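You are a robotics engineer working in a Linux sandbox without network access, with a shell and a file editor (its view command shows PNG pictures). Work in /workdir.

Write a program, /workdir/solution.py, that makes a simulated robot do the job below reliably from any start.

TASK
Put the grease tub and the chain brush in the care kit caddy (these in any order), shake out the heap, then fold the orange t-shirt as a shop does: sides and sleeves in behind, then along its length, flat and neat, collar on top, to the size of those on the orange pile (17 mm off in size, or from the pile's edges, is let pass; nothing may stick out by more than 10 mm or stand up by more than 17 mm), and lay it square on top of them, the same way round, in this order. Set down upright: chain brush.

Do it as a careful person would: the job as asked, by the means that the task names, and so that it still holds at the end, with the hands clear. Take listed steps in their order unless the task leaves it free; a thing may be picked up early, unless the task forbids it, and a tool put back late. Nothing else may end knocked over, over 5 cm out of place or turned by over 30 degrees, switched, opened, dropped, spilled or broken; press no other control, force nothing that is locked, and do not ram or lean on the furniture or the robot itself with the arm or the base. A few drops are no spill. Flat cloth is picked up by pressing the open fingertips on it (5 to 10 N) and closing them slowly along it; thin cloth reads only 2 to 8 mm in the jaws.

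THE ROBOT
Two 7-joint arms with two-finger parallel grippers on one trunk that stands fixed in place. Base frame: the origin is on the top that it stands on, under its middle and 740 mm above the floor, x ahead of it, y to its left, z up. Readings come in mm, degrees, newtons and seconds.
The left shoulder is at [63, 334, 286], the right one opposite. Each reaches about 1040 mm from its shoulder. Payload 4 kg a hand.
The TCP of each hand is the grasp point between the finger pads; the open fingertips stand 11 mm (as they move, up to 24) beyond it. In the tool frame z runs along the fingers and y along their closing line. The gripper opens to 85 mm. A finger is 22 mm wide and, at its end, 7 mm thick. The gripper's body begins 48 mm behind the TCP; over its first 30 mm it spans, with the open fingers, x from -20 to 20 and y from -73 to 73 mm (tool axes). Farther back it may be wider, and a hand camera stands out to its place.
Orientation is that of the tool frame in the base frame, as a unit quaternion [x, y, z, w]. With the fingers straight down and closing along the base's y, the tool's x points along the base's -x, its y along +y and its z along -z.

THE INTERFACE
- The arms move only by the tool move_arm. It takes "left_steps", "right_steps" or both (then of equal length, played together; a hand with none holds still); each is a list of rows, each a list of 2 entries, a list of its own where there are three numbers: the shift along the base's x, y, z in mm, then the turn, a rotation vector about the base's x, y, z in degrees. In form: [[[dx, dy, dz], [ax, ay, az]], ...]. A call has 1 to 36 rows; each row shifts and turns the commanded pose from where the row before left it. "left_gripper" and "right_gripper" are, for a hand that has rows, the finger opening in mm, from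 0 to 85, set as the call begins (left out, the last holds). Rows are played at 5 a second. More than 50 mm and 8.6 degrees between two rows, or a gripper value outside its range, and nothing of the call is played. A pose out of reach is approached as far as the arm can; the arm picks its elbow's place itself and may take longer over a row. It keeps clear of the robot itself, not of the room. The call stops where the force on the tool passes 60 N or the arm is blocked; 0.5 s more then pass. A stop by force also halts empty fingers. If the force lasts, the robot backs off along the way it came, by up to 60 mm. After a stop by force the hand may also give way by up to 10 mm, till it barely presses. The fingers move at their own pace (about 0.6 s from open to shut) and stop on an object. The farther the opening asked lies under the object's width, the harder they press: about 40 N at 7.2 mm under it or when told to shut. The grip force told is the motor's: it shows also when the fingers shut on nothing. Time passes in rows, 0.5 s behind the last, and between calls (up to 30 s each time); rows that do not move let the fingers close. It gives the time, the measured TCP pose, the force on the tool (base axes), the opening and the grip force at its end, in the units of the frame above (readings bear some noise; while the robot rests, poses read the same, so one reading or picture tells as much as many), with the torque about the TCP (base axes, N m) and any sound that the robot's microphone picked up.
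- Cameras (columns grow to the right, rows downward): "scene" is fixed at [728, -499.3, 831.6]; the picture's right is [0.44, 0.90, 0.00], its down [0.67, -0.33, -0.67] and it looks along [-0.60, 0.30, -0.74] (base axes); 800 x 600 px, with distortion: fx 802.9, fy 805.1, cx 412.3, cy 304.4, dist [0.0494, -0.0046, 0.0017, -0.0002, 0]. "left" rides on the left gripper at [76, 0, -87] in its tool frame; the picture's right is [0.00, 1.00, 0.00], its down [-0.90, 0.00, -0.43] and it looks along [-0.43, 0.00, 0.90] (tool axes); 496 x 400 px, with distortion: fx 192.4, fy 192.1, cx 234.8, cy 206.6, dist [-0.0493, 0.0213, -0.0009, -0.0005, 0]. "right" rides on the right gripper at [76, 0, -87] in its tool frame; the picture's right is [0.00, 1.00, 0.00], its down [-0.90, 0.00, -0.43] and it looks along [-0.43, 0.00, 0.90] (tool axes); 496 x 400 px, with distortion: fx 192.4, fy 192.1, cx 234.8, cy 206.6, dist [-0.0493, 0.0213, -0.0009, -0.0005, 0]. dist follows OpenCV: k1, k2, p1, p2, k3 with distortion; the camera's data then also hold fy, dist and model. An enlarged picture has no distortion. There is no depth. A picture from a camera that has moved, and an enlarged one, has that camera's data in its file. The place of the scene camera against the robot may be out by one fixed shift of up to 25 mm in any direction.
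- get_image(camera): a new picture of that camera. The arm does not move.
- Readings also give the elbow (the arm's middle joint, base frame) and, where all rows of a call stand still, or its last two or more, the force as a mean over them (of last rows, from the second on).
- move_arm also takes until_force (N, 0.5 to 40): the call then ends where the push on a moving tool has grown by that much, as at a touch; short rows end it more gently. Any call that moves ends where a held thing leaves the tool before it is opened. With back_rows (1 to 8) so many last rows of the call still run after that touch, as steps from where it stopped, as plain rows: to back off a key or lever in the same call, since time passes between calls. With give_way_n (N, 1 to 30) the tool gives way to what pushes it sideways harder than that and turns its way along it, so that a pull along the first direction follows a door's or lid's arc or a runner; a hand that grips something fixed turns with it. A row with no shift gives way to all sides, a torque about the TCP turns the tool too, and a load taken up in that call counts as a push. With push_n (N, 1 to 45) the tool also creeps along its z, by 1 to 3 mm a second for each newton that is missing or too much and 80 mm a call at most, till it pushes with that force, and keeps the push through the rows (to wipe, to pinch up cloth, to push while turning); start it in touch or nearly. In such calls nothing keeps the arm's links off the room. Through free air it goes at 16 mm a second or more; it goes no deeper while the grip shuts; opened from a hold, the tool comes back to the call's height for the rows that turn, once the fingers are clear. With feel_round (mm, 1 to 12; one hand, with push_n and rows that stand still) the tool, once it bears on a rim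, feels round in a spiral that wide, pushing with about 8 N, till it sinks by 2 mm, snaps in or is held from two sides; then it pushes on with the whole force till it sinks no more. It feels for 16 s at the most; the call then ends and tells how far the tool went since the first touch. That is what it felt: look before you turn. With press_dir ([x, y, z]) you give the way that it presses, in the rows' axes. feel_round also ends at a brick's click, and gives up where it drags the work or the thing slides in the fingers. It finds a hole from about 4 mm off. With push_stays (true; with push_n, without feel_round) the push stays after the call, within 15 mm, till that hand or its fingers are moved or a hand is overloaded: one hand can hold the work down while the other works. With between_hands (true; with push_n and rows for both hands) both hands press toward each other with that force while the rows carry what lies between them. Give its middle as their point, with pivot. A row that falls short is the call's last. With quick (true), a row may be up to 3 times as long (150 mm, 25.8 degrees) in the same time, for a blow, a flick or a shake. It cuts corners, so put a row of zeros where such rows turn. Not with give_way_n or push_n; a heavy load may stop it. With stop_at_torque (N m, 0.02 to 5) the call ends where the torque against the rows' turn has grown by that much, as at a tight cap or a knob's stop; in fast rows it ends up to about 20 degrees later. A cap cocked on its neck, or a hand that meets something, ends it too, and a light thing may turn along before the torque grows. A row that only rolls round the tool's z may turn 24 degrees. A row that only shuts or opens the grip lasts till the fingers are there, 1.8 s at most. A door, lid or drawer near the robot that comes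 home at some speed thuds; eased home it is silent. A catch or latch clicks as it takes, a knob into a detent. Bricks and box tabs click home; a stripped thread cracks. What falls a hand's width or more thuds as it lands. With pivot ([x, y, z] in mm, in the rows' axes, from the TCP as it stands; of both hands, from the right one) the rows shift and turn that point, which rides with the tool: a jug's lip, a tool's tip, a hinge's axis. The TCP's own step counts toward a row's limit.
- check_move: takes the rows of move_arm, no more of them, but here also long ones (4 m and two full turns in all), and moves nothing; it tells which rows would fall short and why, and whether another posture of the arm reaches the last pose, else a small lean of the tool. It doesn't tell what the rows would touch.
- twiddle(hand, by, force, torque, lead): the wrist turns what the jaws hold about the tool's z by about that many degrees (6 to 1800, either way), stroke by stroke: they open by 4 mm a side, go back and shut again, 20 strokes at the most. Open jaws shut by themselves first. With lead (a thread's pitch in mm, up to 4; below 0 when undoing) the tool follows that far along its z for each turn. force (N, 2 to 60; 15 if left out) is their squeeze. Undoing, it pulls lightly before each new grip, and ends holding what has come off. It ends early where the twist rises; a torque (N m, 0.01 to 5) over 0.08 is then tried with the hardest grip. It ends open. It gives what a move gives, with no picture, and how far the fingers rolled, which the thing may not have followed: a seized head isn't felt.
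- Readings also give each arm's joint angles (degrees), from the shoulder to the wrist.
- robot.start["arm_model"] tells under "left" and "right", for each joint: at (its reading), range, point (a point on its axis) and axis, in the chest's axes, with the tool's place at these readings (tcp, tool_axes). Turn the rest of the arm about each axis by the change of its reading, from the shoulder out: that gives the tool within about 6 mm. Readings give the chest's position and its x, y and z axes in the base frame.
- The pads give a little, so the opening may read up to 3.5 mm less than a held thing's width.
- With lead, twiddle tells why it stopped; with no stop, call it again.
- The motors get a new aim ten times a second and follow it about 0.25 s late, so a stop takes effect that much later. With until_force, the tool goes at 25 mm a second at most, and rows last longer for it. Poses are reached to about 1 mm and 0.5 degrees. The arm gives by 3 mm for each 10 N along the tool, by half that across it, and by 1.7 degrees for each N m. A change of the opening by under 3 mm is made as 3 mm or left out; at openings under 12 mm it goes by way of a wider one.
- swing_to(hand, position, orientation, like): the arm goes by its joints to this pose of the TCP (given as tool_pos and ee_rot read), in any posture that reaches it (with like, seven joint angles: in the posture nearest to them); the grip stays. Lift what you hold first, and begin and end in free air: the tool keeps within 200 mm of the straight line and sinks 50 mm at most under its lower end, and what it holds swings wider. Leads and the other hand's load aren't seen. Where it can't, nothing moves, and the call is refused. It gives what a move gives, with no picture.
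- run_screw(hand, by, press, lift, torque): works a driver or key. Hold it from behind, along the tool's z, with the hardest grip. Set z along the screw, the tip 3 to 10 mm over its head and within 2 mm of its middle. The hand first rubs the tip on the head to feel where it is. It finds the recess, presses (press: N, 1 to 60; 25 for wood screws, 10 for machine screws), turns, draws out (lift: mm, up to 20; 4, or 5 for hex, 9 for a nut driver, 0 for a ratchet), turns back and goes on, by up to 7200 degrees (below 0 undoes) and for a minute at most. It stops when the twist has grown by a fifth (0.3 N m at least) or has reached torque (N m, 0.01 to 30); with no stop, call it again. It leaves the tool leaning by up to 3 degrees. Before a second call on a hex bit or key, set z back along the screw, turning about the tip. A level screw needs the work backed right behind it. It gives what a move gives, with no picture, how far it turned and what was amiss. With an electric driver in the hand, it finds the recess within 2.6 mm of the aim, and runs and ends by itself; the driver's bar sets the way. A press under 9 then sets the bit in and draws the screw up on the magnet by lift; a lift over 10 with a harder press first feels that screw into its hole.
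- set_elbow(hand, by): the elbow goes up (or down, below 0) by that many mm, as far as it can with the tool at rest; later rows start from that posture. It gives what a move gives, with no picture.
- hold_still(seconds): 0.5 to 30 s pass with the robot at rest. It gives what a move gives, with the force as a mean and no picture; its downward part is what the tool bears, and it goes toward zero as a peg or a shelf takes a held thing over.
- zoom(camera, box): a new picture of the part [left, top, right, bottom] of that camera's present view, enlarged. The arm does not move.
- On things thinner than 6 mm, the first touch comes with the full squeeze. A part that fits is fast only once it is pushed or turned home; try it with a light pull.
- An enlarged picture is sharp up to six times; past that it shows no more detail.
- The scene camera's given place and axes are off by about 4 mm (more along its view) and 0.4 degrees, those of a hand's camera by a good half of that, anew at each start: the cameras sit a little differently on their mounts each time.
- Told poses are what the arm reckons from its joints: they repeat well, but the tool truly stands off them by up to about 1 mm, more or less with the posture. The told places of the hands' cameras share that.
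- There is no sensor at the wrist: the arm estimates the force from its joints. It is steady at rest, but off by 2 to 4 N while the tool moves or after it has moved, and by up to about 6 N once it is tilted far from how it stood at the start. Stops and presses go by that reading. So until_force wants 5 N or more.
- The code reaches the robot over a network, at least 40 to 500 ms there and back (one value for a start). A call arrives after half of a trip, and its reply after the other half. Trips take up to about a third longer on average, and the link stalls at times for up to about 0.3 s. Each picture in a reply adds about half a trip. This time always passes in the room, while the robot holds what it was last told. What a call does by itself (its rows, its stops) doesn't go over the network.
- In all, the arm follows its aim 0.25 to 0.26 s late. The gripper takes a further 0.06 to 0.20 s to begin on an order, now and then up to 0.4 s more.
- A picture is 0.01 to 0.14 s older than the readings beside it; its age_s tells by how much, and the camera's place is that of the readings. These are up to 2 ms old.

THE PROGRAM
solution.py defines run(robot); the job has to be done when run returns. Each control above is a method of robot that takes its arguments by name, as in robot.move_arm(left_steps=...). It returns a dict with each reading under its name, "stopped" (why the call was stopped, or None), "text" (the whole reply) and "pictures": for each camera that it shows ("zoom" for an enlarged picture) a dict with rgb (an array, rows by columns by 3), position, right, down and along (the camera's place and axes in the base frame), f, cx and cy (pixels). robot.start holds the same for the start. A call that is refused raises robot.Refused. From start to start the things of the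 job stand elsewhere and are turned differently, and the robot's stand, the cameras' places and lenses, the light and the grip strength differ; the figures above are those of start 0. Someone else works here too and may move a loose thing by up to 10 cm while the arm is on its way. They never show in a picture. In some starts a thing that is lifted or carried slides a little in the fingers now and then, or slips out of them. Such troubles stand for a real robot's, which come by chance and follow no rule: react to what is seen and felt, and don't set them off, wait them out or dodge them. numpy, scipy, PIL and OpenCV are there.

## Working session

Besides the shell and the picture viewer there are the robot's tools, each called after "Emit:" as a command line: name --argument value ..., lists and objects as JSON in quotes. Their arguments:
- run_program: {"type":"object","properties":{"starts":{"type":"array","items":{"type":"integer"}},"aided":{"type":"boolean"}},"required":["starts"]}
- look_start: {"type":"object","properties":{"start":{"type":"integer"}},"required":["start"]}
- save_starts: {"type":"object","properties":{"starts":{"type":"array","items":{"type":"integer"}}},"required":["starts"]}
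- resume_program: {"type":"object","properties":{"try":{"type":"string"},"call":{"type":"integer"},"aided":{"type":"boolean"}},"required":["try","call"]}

Start 0 reads:
time_s: 0.0
left_tool_pos: [541.3, -39.6, 292.5]
left_ee_rot: [0.0, 1.0, -0.001, -0.001]
left_force: [0.0, 0.0, 0.0]
left_torque: [0.0, 0.0, 0.0]
left_finger_gap: 85.1
left_grip_force: 0.1
left_joint angles: [35.4, 44.3, -5.6, 43.2, 3.8, 92.6, 140.8]
left_elbow: [302.0, 164.1, 587.0]
right_tool_pos: [375.6, -545.0, 312.6]
right_ee_rot: [0.0, 1.0, 0.0, 0.0]
right_force: [0.0, 0.0, 0.0]
right_torque: [0.0, 0.0, 0.0]
right_finger_gap: 85.1
right_grip_force: 0.0
right_joint angles: [-11.8, 10.8, 27.7, 94.4, -5.2, 76.1, -139.6]
right_elbow: [139.2, -352.8, 699.0]
chest position: [-0.2, 0.0, 285.9]
chest axes: [[1.0, 0.0002, 0.0], [-0.0002, 1.0, 0.0], [0.0, 0.0, 1.0]]
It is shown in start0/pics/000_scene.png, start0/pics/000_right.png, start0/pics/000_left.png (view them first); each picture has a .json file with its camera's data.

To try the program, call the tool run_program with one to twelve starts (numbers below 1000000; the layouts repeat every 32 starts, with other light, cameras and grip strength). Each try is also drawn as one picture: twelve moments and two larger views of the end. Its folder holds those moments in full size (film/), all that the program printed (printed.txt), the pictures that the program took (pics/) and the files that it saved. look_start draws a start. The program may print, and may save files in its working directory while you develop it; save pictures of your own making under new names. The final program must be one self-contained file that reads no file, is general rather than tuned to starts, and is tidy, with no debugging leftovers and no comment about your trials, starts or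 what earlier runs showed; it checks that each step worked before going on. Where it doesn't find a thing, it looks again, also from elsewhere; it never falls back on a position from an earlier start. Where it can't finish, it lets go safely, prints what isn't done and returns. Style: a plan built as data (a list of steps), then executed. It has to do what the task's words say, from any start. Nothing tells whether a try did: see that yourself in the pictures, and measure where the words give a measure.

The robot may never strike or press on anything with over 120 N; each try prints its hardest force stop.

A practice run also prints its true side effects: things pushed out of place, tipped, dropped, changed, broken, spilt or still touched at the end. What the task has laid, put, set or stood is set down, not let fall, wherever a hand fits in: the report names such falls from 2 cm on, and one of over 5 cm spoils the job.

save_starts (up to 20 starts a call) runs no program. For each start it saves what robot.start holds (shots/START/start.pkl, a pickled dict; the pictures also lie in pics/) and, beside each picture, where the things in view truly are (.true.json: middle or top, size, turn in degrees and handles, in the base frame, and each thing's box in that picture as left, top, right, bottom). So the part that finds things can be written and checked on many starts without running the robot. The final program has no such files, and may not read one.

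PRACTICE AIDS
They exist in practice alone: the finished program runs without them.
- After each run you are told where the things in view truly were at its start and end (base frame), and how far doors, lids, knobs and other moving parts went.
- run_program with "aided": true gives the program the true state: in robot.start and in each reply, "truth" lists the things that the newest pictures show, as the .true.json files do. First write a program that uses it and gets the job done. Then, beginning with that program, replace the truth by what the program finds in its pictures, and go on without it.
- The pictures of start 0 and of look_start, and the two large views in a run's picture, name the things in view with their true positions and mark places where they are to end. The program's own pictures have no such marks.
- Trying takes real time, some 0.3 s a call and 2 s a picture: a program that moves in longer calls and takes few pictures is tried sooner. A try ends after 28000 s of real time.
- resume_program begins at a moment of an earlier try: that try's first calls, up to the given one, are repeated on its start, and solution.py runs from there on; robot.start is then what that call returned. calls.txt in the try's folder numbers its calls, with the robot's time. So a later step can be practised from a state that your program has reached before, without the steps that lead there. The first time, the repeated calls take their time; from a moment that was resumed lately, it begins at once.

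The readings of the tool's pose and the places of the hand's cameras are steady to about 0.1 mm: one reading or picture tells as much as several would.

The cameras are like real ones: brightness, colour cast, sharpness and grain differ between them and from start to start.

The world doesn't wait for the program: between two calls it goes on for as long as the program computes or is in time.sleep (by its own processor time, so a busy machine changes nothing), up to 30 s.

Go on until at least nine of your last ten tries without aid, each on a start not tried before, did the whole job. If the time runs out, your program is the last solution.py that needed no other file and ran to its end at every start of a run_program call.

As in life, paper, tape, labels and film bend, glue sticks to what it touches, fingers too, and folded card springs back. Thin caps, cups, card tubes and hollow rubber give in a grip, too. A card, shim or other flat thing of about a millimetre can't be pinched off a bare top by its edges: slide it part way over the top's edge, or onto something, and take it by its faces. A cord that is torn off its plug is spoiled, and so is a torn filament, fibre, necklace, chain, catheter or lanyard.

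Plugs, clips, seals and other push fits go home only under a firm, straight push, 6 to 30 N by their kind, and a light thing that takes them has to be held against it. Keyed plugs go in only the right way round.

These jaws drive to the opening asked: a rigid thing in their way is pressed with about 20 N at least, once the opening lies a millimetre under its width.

```bash
cd /workdir; ls -laR . | head -50; cat start0/pics/*.json; nproc; free -g; python3 -c "import cv2, scipy, numpy; print(cv2.__version__, scipy.__version__, numpy.__version__)"; pip list 2>/dev/null
```

```text
.:
total 16
drwxr-xr-x  4 agent agent 4096 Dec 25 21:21 .
drwxr-xr-x 22 root  root  4096 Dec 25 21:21 ..
drwxr-xr-x  2 agent agent 4096 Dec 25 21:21 pics
drwxr-xr-x  3 agent agent 4096 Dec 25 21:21 start0

./pics:
total 8
drwxr-xr-x 2 agent agent 4096 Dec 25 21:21 .
drwxr-xr-x 4 agent agent 4096 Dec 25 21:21 ..

./start0:
total 12
drwxr-xr-x 3 agent agent 4096 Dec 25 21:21 .
drwxr-xr-x 4 agent agent 4096 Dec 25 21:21 ..
drwxr-xr-x 2 agent agent 4096 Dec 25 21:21 pics

./start0/pics:
total 1152
drwxr-xr-x 2 agent agent   4096 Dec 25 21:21 .
drwxr-xr-x 3 agent agent   4096 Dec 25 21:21 ..
-rw-r--r-- 1 agent agent    271 Jan  1  1970 000_left.json
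-rw-r--r-- 1 agent agent 250743 Jan  1  1970 000_left.png
-rw-r--r-- 1 agent agent    274 Jan  1  1970 000_right.json
-rw-r--r-- 1 agent agent 257349 Jan  1  1970 000_right.png
-rw-r--r-- 1 agent agent    273 Jan  1  1970 000_scene.json
-rw-r--r-- 1 agent agent 645682 Jan  1  1970 000_scene.png
{"position": [466.8, -39.3, 378.4], "right": [0.0004, 1.0, -0.0017], "down": [0.9033, 0.0003, 0.429], "along": [0.429, -0.0017, -0.9033], "f": 192.4, "cx": 234.8, "cy": 206.6, "fy": 192.1, "dist": [-0.0493, 0.0213, -0.0009, -0.0005, 0], "model": "radial", "age_s": 0.025}{"position": [299.9, -545.0, 399.8], "right": [0.0001, 1.0, -0.0002], "down": [0.9031, -0.0001, 0.4295], "along": [0.4295, -0.0002, -0.9031], "f": 192.4, "cx": 234.8, "cy": 206.6, "fy": 192.1, "dist": [-0.0493, 0.0213, -0.0009, -0.0005, 0], "model": "radial", "age_s": 0.04}{"position": [728.0, -499.3, 831.6], "right": [0.4418, 0.8971, 0.0], "down": [0.6676, -0.3288, -0.668], "along": [-0.5993, 0.2952, -0.7442], "f": 802.9, "cx": 412.3, "cy": 304.4, "fy": 805.1, "dist": [0.0494, -0.0046, 0.0017, -0.0002, 0], "model": "radial", "age_s": 0.042}2
               total        used        free      shared  buff/cache   available
Mem:               3           0           3           0           0           3
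Swap:              0           0           0
4.12.0 1.16.1 2.3.5
```

View /workdir/start0/pics/000_scene.png

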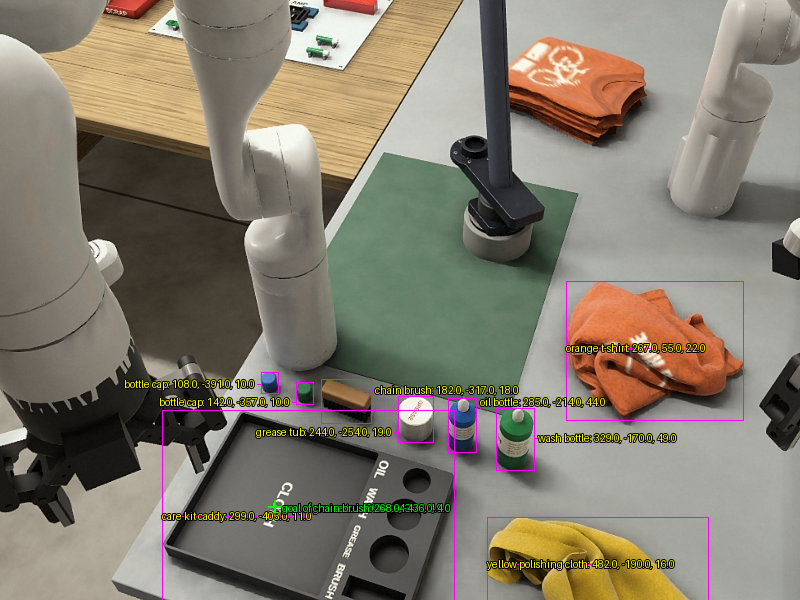

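View /workdir/start0/pics/000_left.png

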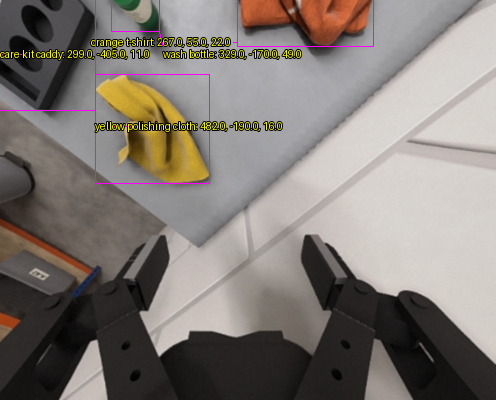

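View /workdir/start0/pics/000_right.png

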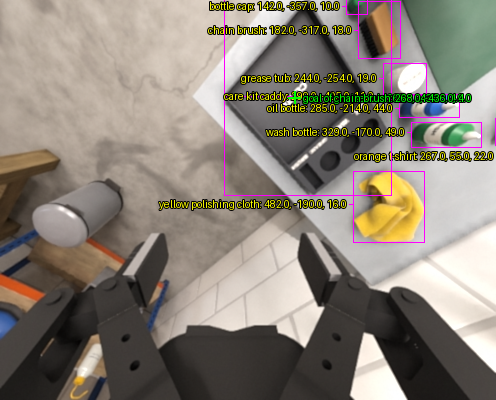

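Emit:
save_starts --starts '[0,1,2,3,4,5,6,7,8,9,10,11,12,13,14,15,16,17,18,19]'

```text
shots/0: start.pkl, pics/000_scene.true.json, pics/000_right.true.json, pics/000_left.true.json
shots/1: start.pkl, pics/000_scene.true.json, pics/000_right.true.json, pics/000_left.true.json
shots/2: start.pkl, pics/000_scene.true.json, pics/000_right.true.json, pics/000_left.true.json
shots/3: start.pkl, pics/000_scene.true.json, pics/000_right.true.json, pics/000_left.true.json
shots/4: start.pkl, pics/000_scene.true.json, pics/000_right.true.json, pics/000_left.true.json
shots/5: start.pkl, pics/000_scene.true.json, pics/000_right.true.json, pics/000_left.true.json
shots/6: start.pkl, pics/000_scene.true.json, pics/000_right.true.json, pics/000_left.true.json
shots/7: start.pkl, pics/000_scene.true.json, pics/000_right.true.json, pics/000_left.true.json
shots/8: start.pkl, pics/000_scene.true.json, pics/000_right.true.json, pics/000_left.true.json
shots/9: start.pkl, pics/000_scene.true.json, pics/000_right.true.json, pics/000_left.true.json
shots/10: start.pkl, pics/000_scene.true.json, pics/000_right.true.json, pics/000_left.true.json
shots/11: start.pkl, pics/000_scene.true.json, pics/000_right.true.json, pics/000_left.true.json
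shots/12: start.pkl, pics/000_scene.true.json, pics/000_right.true.json, pics/000_left.true.json
shots/13: start.pkl, pics/000_scene.true.json, pics/000_right.true.json, pics/000_left.true.json
shots/14: start.pkl, pics/000_scene.true.json, pics/000_right.true.json, pics/000_left.true.json
shots/15: start.pkl, pics/000_scene.true.json, pics/000_right.true.json, pics/000_left.true.json
shots/16: start.pkl, pics/000_scene.true.json, pics/000_right.true.json, pics/000_left.true.json
shots/17: start.pkl, pics/000_scene.true.json, pics/000_right.true.json, pics/000_left.true.json
shots/18: start.pkl, pics/000_scene.true.json, pics/000_right.true.json, pics/000_left.true.json
shots/19: start.pkl, pics/000_scene.true.json, pics/000_right.true.json, pics/000_left.true.json
```

Emit:
look_start --start 1

```text
time_s: 0.0
left_tool_pos: [457.0, -47.6, 362.3]
left_ee_rot: [0.0, 1.0, 0.0, -0.001]
left_force: [0.0, 0.0, 0.0]
left_torque: [0.0, 0.0, 0.0]
left_finger_gap: 85.1
left_grip_force: 0.0
left_joint angles: [34.4, 35.8, -21.6, 48.4, 12.4, 97.7, 129.5]
left_elbow: [265.0, 197.0, 629.1]
right_tool_pos: [389.6, -491.8, 341.9]
right_ee_rot: [0.0, 1.0, 0.0, 0.001]
right_force: [0.0, 0.0, 0.0]
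right_torque: [0.0, 0.0, 0.0]
right_finger_gap: 85.1
right_grip_force: 0.0
right_joint angles: [4.5, 8.1, 36.3, 92.7, -4.9, 80.8, -147.7]
right_elbow: [123.1, -332.0, 702.2]
chest position: [-0.0, 0.0, 285.9]
chest axes: [[1.0, 0.0002, 0.0], [-0.0002, 1.0, 0.0], [0.0, 0.0, 1.0]]
pictures: runs/002_start1/pics/000_scene.png, runs/002_start1/pics/000_right.png, runs/002_start1/pics/000_left.png
```

Emit:
save_starts --starts '[20,21,22,23,24,25,26,27,28,29,30,31]'

```text
shots/20: start.pkl, pics/000_scene.true.json, pics/000_right.true.json, pics/000_left.true.json
shots/21: start.pkl, pics/000_scene.true.json, pics/000_right.true.json, pics/000_left.true.json
shots/22: start.pkl, pics/000_scene.true.json, pics/000_right.true.json, pics/000_left.true.json
shots/23: start.pkl, pics/000_scene.true.json, pics/000_right.true.json, pics/000_left.true.json
shots/24: start.pkl, pics/000_scene.true.json, pics/000_right.true.json, pics/000_left.true.json
shots/25: start.pkl, pics/000_scene.true.json, pics/000_right.true.json, pics/000_left.true.json
shots/26: start.pkl, pics/000_scene.true.json, pics/000_right.true.json, pics/000_left.true.json
shots/27: start.pkl, pics/000_scene.true.json, pics/000_right.true.json, pics/000_left.true.json
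shots/28: start.pkl, pics/000_scene.true.json, pics/000_right.true.json, pics/000_left.true.json
shots/29: start.pkl, pics/000_scene.true.json, pics/000_right.true.json, pics/000_left.true.json
shots/30: start.pkl, pics/000_scene.true.json, pics/000_right.true.json, pics/000_left.true.json
shots/31: start.pkl, pics/000_scene.true.json, pics/000_right.true.json, pics/000_left.true.json
```

```bash
cd /workdir; ls -R shots/0; cat shots/0/pics/000_scene.true.json; echo; python3 -c "
import pickle
s=pickle.load(open('shots/0/start.pkl','rb'))
for k,v in s.items():
    if k=='pictures':
        for c,p in v.items(): print(c,{a:(b if a!='rgb' else b.shape) for a,b in p.items()})
    else: print(k,repr(v))
"
```

```text
shots/0:
pics
start.pkl

shots/0/pics:
000_left.json
000_left.png
000_left.true.json
000_right.json
000_right.png
000_right.true.json
000_scene.json
000_scene.png
000_scene.true.json
{"time_s": 0.0, "things": [{"name": "grease tub", "centre": [244.0, -254.0, 19.0], "size": [40.0, 40.0, 38.0], "yaw": -53.0, "tilt": 0, "foot_top_z": [0.0, 38.0], "box": [398, 396, 433, 442]}, {"name": "care kit caddy", "top": [268.0, -436.0, 4.0], "size": [170.0, 170.0], "yaw": -45.0}, {"name": "chain brush", "centre": [182.0, -317.0, 18.0], "size": [20.0, 60.0, 36.0], "yaw": -50.0, "tilt": 0, "foot_top_z": [0.0, 36.0], "box": [321, 379, 371, 423]}, {"name": "orange t-shirt", "centre": [267.0, 55.0, 22.0], "corners": [[344.0, -26.0, 11.0], [346.0, 157.0, 5.0], [202.0, 145.0, 15.0], [184.0, 8.0, 17.0]], "top_z": 65.0, "own_corners": [[224.0, 89.0, 3.0], [274.0, 54.0, 2.0], [227.0, -3.0, 1.0], [350.0, 146.0, 2.0]], "lies_open": 0.22, "neck": [320.0, 30.0, 2.0], "box": [566, 281, 743, 420]}, {"name": "yellow polishing cloth", "centre": [482.0, -190.0, 16.0], "corners": [[582.0, -194.0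, 3.0], [574.0, -90.0, 8.0], [419.0, -186.0, 14.0], [440.0, -266.0, 1.0]], "top_z": 56.0, "own_corners": [[506.0, -205.0, 1.0], [440.0, -266.0, 1.0], [548.0, -249.0, 48.0], [583.0, -112.0, 1.0]], "lies_open": 0.27, "box": [487, 517, 708, 617]}, {"name": "care kit caddy", "centre": [299.0, -405.0, 11.0], "size": [180.0, 268.0, 22.0], "yaw": -45.0, "tilt": 0, "foot_top_z": [0.0, 22.0], "box": [162, 410, 454, 617]}, {"name": "wash bottle", "centre": [329.0, -170.0, 49.0], "size": [35.0, 35.0, 98.0], "yaw": -45.0, "tilt": 0, "foot_top_z": [0.0, 98.0], "box": [496, 408, 534, 470]}, {"name": "oil bottle", "centre": [285.0, -214.0, 44.0], "size": [29.0, 29.0, 88.0], "yaw": -45.0, "tilt": 0, "foot_top_z": [0.0, 88.0], "box": [448, 398, 476, 452]}, {"name": "bottle cap", "centre": [142.0, -357.0, 10.0], "size": [19.0, 19.0, 20.0], "yaw": -45.0, "tilt": 0, "foot_top_z": [0.0, 20.0], "box": [296, 382, 313, 404]}, {"name": "bottle cap", "centre": [108.0, -391.0, 10.0], "size": [19.0, 19.0, 20.0], "yaw": -45.0, "tilt": 0, "foot_top_z": [0.0, 20.0], "box": [261, 372, 278, 393]}]}
stopped None
text 'time_s: 0.0\nleft_tool_pos: [541.3, -39.6, 292.5]\nleft_ee_rot: [0.0, 1.0, -0.001, -0.001]\nleft_force: [0.0, 0.0, 0.0]\nleft_torque: [0.0, 0.0, 0.0]\nleft_finger_gap: 85.1\nleft_grip_force: 0.1\nleft_joint angles: [35.4, 44.3, -5.6, 43.2, 3.8, 92.6, 140.8]\nleft_elbow: [302.0, 164.1, 587.0]\nright_tool_pos: [375.6, -545.0, 312.6]\nright_ee_rot: [0.0, 1.0, 0.0, 0.0]\nright_force: [0.0, 0.0, 0.0]\nright_torque: [0.0, 0.0, 0.0]\nright_finger_gap: 85.1\nright_grip_force: 0.0\nright_joint angles: [-11.8, 10.8, 27.7, 94.4, -5.2, 76.1, -139.6]\nright_elbow: [139.2, -352.8, 699.0]\nchest position: [-0.2, 0.0, 285.9]\nchest axes: [[1.0, 0.0002, 0.0], [-0.0002, 1.0, 0.0], [0.0, 0.0, 1.0]]'
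time_s 0.0
left_tool_pos [541.3, -39.6, 292.5]
left_ee_rot [0.0, 1.0, -0.001, -0.001]
left_force [0.0, 0.0, 0.0]
left_torque [0.0, 0.0, 0.0]
left_finger_gap 85.1
left_grip_force 0.1
left_joint angles [35.4, 44.3, -5.6, 43.2, 3.8, 92.6, 140.8]
left_elbow [302.0, 164.1, 587.0]
right_tool_pos [375.6, -545.0, 312.6]
right_ee_rot [0.0, 1.0, 0.0, 0.0]
right_force [0.0, 0.0, 0.0]
right_torque [0.0, 0.0, 0.0]
right_finger_gap 85.1
right_grip_force 0.0
right_joint angles [-11.8, 10.8, 27.7, 94.4, -5.2, 76.1, -139.6]
right_elbow [139.2, -352.8, 699.0]
chest position [-0.2, 0.0, 285.9]
chest axes [[1.0, 0.0002, 0.0], [-0.0002, 1.0, 0.0], [0.0, 0.0, 1.0]]
scene {'position': array([ 728. , -499.3,  831.6]), 'right': array([0.4418, 0.8971, 0.    ]), 'down': array([ 0.6676, -0.3288, -0.668 ]), 'along': array([-0.5993,  0.2952, -0.7442]), 'f': 802.9, 'cx': 412.3, 'cy': 304.4, 'fy': 805.1, 'dist': array([ 0.0494, -0.0046,  0.0017, -0.0002,  0.    ]), 'model': 'radial', 'age_s': 0.042, 'rgb': (600, 800, 3)}
right {'position': array([ 299.9, -545. ,  399.8]), 'right': array([ 1.e-04,  1.e+00, -2.e-04]), 'down': array([ 9.031e-01, -1.000e-04,  4.295e-01]), 'along': array([ 4.295e-01, -2.000e-04, -9.031e-01]), 'f': 192.4, 'cx': 234.8, 'cy': 206.6, 'fy': 192.1, 'dist': array([-0.0493,  0.0213, -0.0009, -0.0005,  0.    ]), 'model': 'radial', 'age_s': 0.04, 'rgb': (400, 496, 3)}
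left {'position': array([466.8, -39.3, 378.4]), 'right': array([ 4.0e-04,  1.0e+00, -1.7e-03]), 'down': array([9.033e-01, 3.000e-04, 4.290e-01]), 'along': array([ 0.429 , -0.0017, -0.9033]), 'f': 192.4, 'cx': 234.8, 'cy': 206.6, 'fy': 192.1, 'dist': array([-0.0493,  0.0213, -0.0009, -0.0005,  0.    ]), 'model': 'radial', 'age_s': 0.025, 'rgb': (400, 496, 3)}
arm_model {'left': {'at': [35.4, 44.35, -5.56, 43.19, 3.8, 92.61, 140.8], 'range': [[-175.0, 175.0], [-126.0, 126.0], [-175.0, 175.0], [2.0, 145.0], [-175.0, 175.0], [-117.0, 117.0], [-175.0, 175.0]], 'point': [[60.0, 330.0, -128.3], [63.1, 334.4, 0.0], [186.7, 254.4, 150.5], [302.5, 164.3, 301.4], [459.8, 27.8, 311.2], [541.7, -39.3, 316.0], [541.4, -39.6, 148.6]], 'axis': [[0.0, 0.0, -1.0], [0.5793, 0.8151, 0.0], [0.5697, -0.4049, 0.7151], [0.6331, 0.7711, -0.0677], [0.7741, -0.6315, 0.0453], [0.6322, 0.7748, -0.0015], [-0.0011, -0.0011, -1.0]], 'slides': [False, False, False, False, False, False, False], 'tcp': [541.2, -39.7, 6.5], 'tool_axes': [[-1.0, 0.0002, 0.0011], [0.0002, 1.0, -0.0011], [-0.0011, -0.0011, -1.0]]}, 'right': {'at': [-11.79, 10.84, 27.74, 94.37, -5.16, 76.1, -139.63], 'range': [[-175.0, 175.0], [-126.0, 126.0], [-175.0, 175.0], [2.0, 145.0], [-175.0, 175.0], [-117.0, 117.0], [-175.0, 175.0]], 'point': [[60.0, -330.0, -128.3], [58.9, -335.3, 0.0], [96.3, -349.6, 206.7], [139.1, -352.7, 412.7], [297.2, -478.8, 362.0], [375.7, -545.2, 336.5], [375.7, -545.1, 169.0]], 'axis': [[0.0, 0.0, 1.0], [0.2043, 0.9789, 0.0], [-0.1841, 0.0384, -0.9822], [0.6283, 0.773, -0.0875], [-0.7396, 0.6284, 0.2408], [0.6474, 0.7621, -0.0002], [0.0006, -0.0002, 1.0]], 'slides': [False, False, False, False, False, False, False], 'tcp': [375.6, -545.0, 27.0], 'tool_axes': [[-1.0, -0.0003, 0.0006], [-0.0003, 1.0, 0.0002],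 [-0.0006, 0.0002, -1.0]]}}
```

```bash
cd /workdir; mkdir -p v; cat > mont.py <<'E'
import cv2, numpy as np, sys
def mont(ims, cols, scale=1.0, labels=None):
    out=[]
    for i,im in enumerate(ims):
        if isinstance(im,str): im=cv2.imread(im)
        im=cv2.resize(im,None,fx=scale,fy=scale,interpolation=cv2.INTER_AREA) if scale!=1 else im.copy()
        if labels: cv2.putText(im,str(labels[i]),(5,20),0,0.6,(0,255,255),2)
        out.append(im)
    H=max(i.shape[0] for i in out); W=max(i.shape[1] for i in out)
    rows=(len(out)+cols-1)//cols
    M=np.zeros((rows*H,cols*W,3),np.uint8)
    for i,im in enumerate(out):
        r,c=divmod(i,cols); M[r*H:r*H+im.shape[0],c*W:c*W+im.shape[1]]=im
    return M
E
python3 -c "
from mont import *
import pickle
for k in range(2):
    ims=[pickle.load(open(f'shots/{i}/start.pkl','rb'))['pictures']['scene']['rgb'][:,:,::-1] for i in range(16*k,16*k+16)]
    cv2.imwrite(f'v/sc{k}.png',mont(ims,4,0.6,list(range(16*k,16*k+16))))
"
python3 -c "
import json,pickle
for i in range(32):
    t=json.load(open(f'shots/{i}/pics/000_scene.true.json'))['things']
    s=pickle.load(open(f'shots/{i}/start.pkl','rb'))
    print(i,s['pictures']['scene']['position'],s['pictures']['scene']['along'],s['pictures']['scene']['f'],s['chest position'],[ (x['name'][:8],x.get('centre',x.get('top')),x.get('yaw')) for x in t if x['name'] in ('grease tub','chain brush','care kit caddy','orange t-shirt')])
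" | sed 's/\.0//g'
```

```text
0 [ 728.  -499.3  831.6] [-0.5993  0.2952 -0.7442] 802.9 [-0.2, 0, 285.9] [('grease t', [244, -254, 19], -53), ('care kit', [268, -436, 4], -45), ('chain br', [182, -317, 18], -50), ('orange t', [267, 55, 22], None), ('care kit', [299, -405, 11], -45)]
1 [ 983.9 -602.2  637.7] [-0.7541  0.3423 -0.5604] 811.9 [-0, 0, 285.9] [('grease t', [354, -359, 19], -55), ('care kit', [375, -542, 4], -45), ('chain br', [296, -424, 18], -60), ('orange t', [402, -88, 22], None), ('care kit', [405, -511, 11], -45)]
2 [  68.7 -825.1  734.2] [ 0.3052  0.641  -0.7043] 594.2 [-0.2, 0.2, 285.8] [('grease t', [289, -304, 19], -46), ('care kit', [304, -471, 4], -45), ('chain br', [212, -334, 18], -53), ('orange t', [325, 12, 22], None), ('care kit', [334, -441, 11], -45)]
3 [  79.7 -769.6  767. ] [ 0.2084  0.6243 -0.7529] 591.8 [-0.1, -0, 285.7] [('grease t', [246, -273, 19], -40), ('care kit', [268, -436, 4], -45), ('chain br', [191, -323, 18], -43), ('orange t', [372, 0, 22], None), ('care kit', [299, -405, 11], -45)]
4 [ 129.5 -856.3  713.5] [ 0.2033  0.6862 -0.6984] 580.6 [-0, -0.1, 285.7] [('grease t', [284, -301, 19], -38), ('care kit', [304, -471, 4], -45), ('chain br', [210, -347, 18], -47), ('orange t', [338, 0, 22], None), ('care kit', [334, -441, 11], -45)]
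5 [ 755.2 -628.5  753.8] [-0.532   0.4779 -0.699 ] 664 [-0, -0.2, 285.8] [('grease t', [275, -295, 19], -45), ('care kit', [304, -471, 4], -45), ('chain br', [236, -365, 18], -43), ('orange t', [350, 29, 22], None), ('care kit', [335, -440, 11], -45)]
6 [  904.6 -1001.3   842.4] [-0.4803  0.6529 -0.5857] 811.9 [-0.1, 0.1, 285.8] [('grease t', [278, -289, 19], -22), ('care kit', [304, -471, 4], -45), ('chain br', [235, -355, 18], -61), ('orange t', [308, -2, 22], None), ('care kit', [334, -441, 11], -45)]
7 [ 782.7 -692.4  698.1] [-0.5761  0.5149 -0.6349] 702.7 [-0.1, 0.1, 285.8] [('grease t', [277, -294, 19], -50), ('care kit', [304, -471, 4], -45), ('chain br', [234, -350, 18], -46), ('orange t', [399, -14, 22], None), ('care kit', [335, -440, 11], -45)]
8 [ 125.6 -690.2  889.3] [ 0.2287  0.4575 -0.8593] 627.9 [0.1, 0.1, 285.9] [('grease t', [302, -320, 19], -44), ('care kit', [339, -507, 4], -45), ('chain br', [260, -393, 18], -39), ('orange t', [348, -29, 22], None), ('care kit', [370, -476, 11], -45)]
9 [ 922.4 -630.8  581.2] [-0.7591  0.4191 -0.4982] 797.9 [0, -0.1, 285.7] [('grease t', [285, -294, 19], -27), ('care kit', [304, -471, 4], -45), ('chain br', [216, -347, 18], -57), ('orange t', [384, -10, 22], None), ('care kit', [334, -441, 11], -45)]
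10 [ 710.7 -682.1  831.6] [-0.4158  0.4538 -0.7882] 606.4 [0.1, -0, 286.1] [('grease t', [361, -369, 19], -28), ('care kit', [375, -542, 4], -45), ('chain br', [288, -403, 18], -48), ('orange t', [384, -83, 22], None), ('care kit', [405, -511, 11], -45)]
11 [ 709.  -625.   762.9] [-0.5385  0.4378 -0.7199] 660 [0.1, 0.3, 286] [('grease t', [276, -302, 19], -38), ('care kit', [304, -471, 4], -45), ('chain br', [229, -352, 18], -41), ('orange t', [322, 13, 22], None), ('care kit', [335, -440, 11], -45)]
12 [ 351.3 -756.   837.8] [-0.1182  0.5734 -0.8107] 535.2 [0, -0.1, 285.8] [('grease t', [276, -290, 19], 44), ('care kit', [304, -471, 4], -45), ('chain br', [211, -325, 18], -40), ('orange t', [382, -18, 22], None), ('care kit', [335, -440, 11], -45)]
13 [ 345.7 -913.7  687.8] [-0.1275  0.7345 -0.6665] 576.8 [0, -0, 285.8] [('grease t', [274, -300, 19], -55), ('care kit', [304, -471, 4], -45), ('chain br', [239, -363, 18], -43), ('orange t', [337, 16, 22], None), ('care kit', [335, -440, 11], -45)]
14 [ -23.2 -872.9  633.2] [ 0.34    0.7222 -0.6023] 633.1 [-0.1, 0, 285.8] [('grease t', [279, -288, 19], -41), ('care kit', [304, -471, 4], -45), ('chain br', [218, -325, 18], -41), ('orange t', [394, -35, 22], None), ('care kit', [335, -440, 11], -45)]
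15 [ 736.1 -660.4  724.9] [-0.5451  0.4902 -0.6801] 659.5 [0.1, 0, 285.9] [('grease t', [285, -312, 19], -43), ('care kit', [304, -471, 4], -45), ('chain br', [217, -343, 18], -52), ('orange t', [369, 2, 22], None), ('care kit', [335, -440, 11], -45)]
16 [ 870.1 -528.8  642.3] [-0.7278  0.3886 -0.565 ] 811.9 [-0.1, -0.1, 285.8] [('grease t', [251, -258, 19], -53), ('care kit', [268, -436, 4], -45), ('chain br', [195, -305, 18], -58), ('orange t', [290, 35, 22], None), ('care kit', [299, -405, 11], -45)]
17 [ 856.9 -747.3  668.2] [-0.5967  0.51   -0.6195] 696.8 [0, -0, 285.7] [('grease t', [356, -370, 19], -90), ('care kit', [374, -542, 4], -45), ('chain br', [293, -427, 18], -72), ('orange t', [448, -73, 22], None), ('care kit', [405, -511, 11], -45)]
18 [ 362.2 -971.8  625.2] [-0.1321  0.7737 -0.6197] 580.6 [0.1, 0.1, 286] [('grease t', [323, -334, 19], -40), ('care kit', [339, -507, 4], -45), ('chain br', [261, -370, 18], -47), ('orange t', [352, -18, 22], None), ('care kit', [370, -476, 11], -45)]
19 [ 223.1 -924.8  639. ] [ 0.1177  0.7658 -0.6322] 585.2 [0.1, -0.1, 285.8] [('grease t', [277, -288, 19], -160), ('care kit', [304, -471, 4], -45), ('chain br', [233, -349, 18], -53), ('orange t', [389, -5, 22], None), ('care kit', [334, -441, 11], -45)]
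20 [ 850.4 -492.6  754.7] [-0.6883  0.2778 -0.6701] 741.7 [-0, 0.1, 286] [('grease t', [259, -289, 19], -45), ('care kit', [304, -471, 4], -45), ('chain br', [218, -342, 18], -44), ('orange t', [358, 22, 22], None), ('care kit', [334, -441, 11], -45)]
21 [ 637.6 -599.4  845. ] [-0.4464  0.4128 -0.7939] 632.8 [-0.2, 0.2, 285.8] [('grease t', [274, -288, 19], -48), ('care kit', [304, -471, 4], -45), ('chain br', [219, -344, 18], -59), ('orange t', [324, -4, 22], None), ('care kit', [334, -441, 11], -45)]
22 [ 706.2 -397.2  883.8] [-0.5472  0.1905 -0.8151] 811.9 [0.2, 0.1, 285.8] [('grease t', [285, -296, 19], -42), ('care kit', [304, -471, 4], -45), ('chain br', [216, -325, 18], -42), ('orange t', [311, -17, 22], None), ('care kit', [335, -440, 11], -45)]
23 [ 961.9 -512.5  691.4] [-0.7677  0.2862 -0.5734] 694.2 [0.1, 0, 285.6] [('grease t', [269, -286, 19], -53), ('care kit', [304, -471, 4], -45), ('chain br', [217, -342, 18], -44), ('orange t', [341, 7, 22], None), ('care kit', [334, -441, 11], -45)]
24 [   46.8 -1504.9  1116.7] [ 0.1674  0.7707 -0.6148] 811.9 [0.1, 0.2, 285.8] [('grease t', [282, -292, 19], -41), ('care kit', [304, -471, 4], -45), ('chain br', [242, -362, 18], -52), ('orange t', [308, 20, 22], None), ('care kit', [334, -441, 11], -45)]
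25 [ -92.7 -901.5 1107. ] [ 0.2959  0.5332 -0.7926] 811.9 [0.1, 0, 285.8] [('grease t', [275, -300, 19], -50), ('care kit', [304, -471, 4], -45), ('chain br', [226, -348, 18], -34), ('orange t', [346, 0, 22], None), ('care kit', [335, -440, 11], -45)]
26 [ 363.2 -822.   774.2] [-0.1409  0.6419 -0.7538] 544.2 [-0.1, -0.1, 285.6] [('grease t', [277, -307, 19], -50), ('care kit', [304, -471, 4], -45), ('chain br', [218, -354, 18], -44), ('orange t', [308, 1, 22], None), ('care kit', [334, -441, 11], -45)]
27 [ 871.2 -446.   836.7] [-0.6314  0.1892 -0.752 ] 811.9 [-0.1, -0.1, 285.8] [('grease t', [351, -361, 19], -44), ('care kit', [374, -542, 4], -45), ('chain br', [298, -421, 18], -69), ('orange t', [409, -80, 22], None), ('care kit', [405, -511, 11], -45)]
28 [ 790.9 -742.8  685.7] [-0.5541  0.5651 -0.6112] 711.1 [-0.2, -0, 285.8] [('grease t', [277, -297, 19], -163), ('care kit', [304, -471, 4], -45), ('chain br', [228, -352, 18], 147), ('orange t', [379, -30, 22], None), ('care kit', [334, -441, 11], -45)]
29 [ -179.7 -1103.2   831.9] [ 0.4035  0.6996 -0.5897] 811.9 [0.2, 0.2, 285.9] [('grease t', [285, -303, 19], -41), ('care kit', [304, -471, 4], -45), ('chain br', [206, -336, 18], -121), ('orange t', [354, 29, 22], None), ('care kit', [334, -441, 11], -45)]
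30 [ 916.2 -898.2  941.8] [-0.5062  0.5617 -0.6544] 811.9 [-0.1, -0.3, 285.8] [('grease t', [273, -294, 19], -81), ('care kit', [304, -471, 4], -45), ('chain br', [205, -340, 18], -41), ('orange t', [306, 16, 22], None), ('care kit', [335, -440, 11], -45)]
31 [ 913.3 -528.2  644.3] [-0.7529  0.3373 -0.5651] 811.9 [0.1, -0, 286] [('grease t', [291, -299, 19], -44), ('care kit', [304, -471, 4], -45), ('chain br', [235, -352, 18], -38), ('orange t', [319, -14, 22], None), ('care kit', [334, -441, 11], -45)]
```

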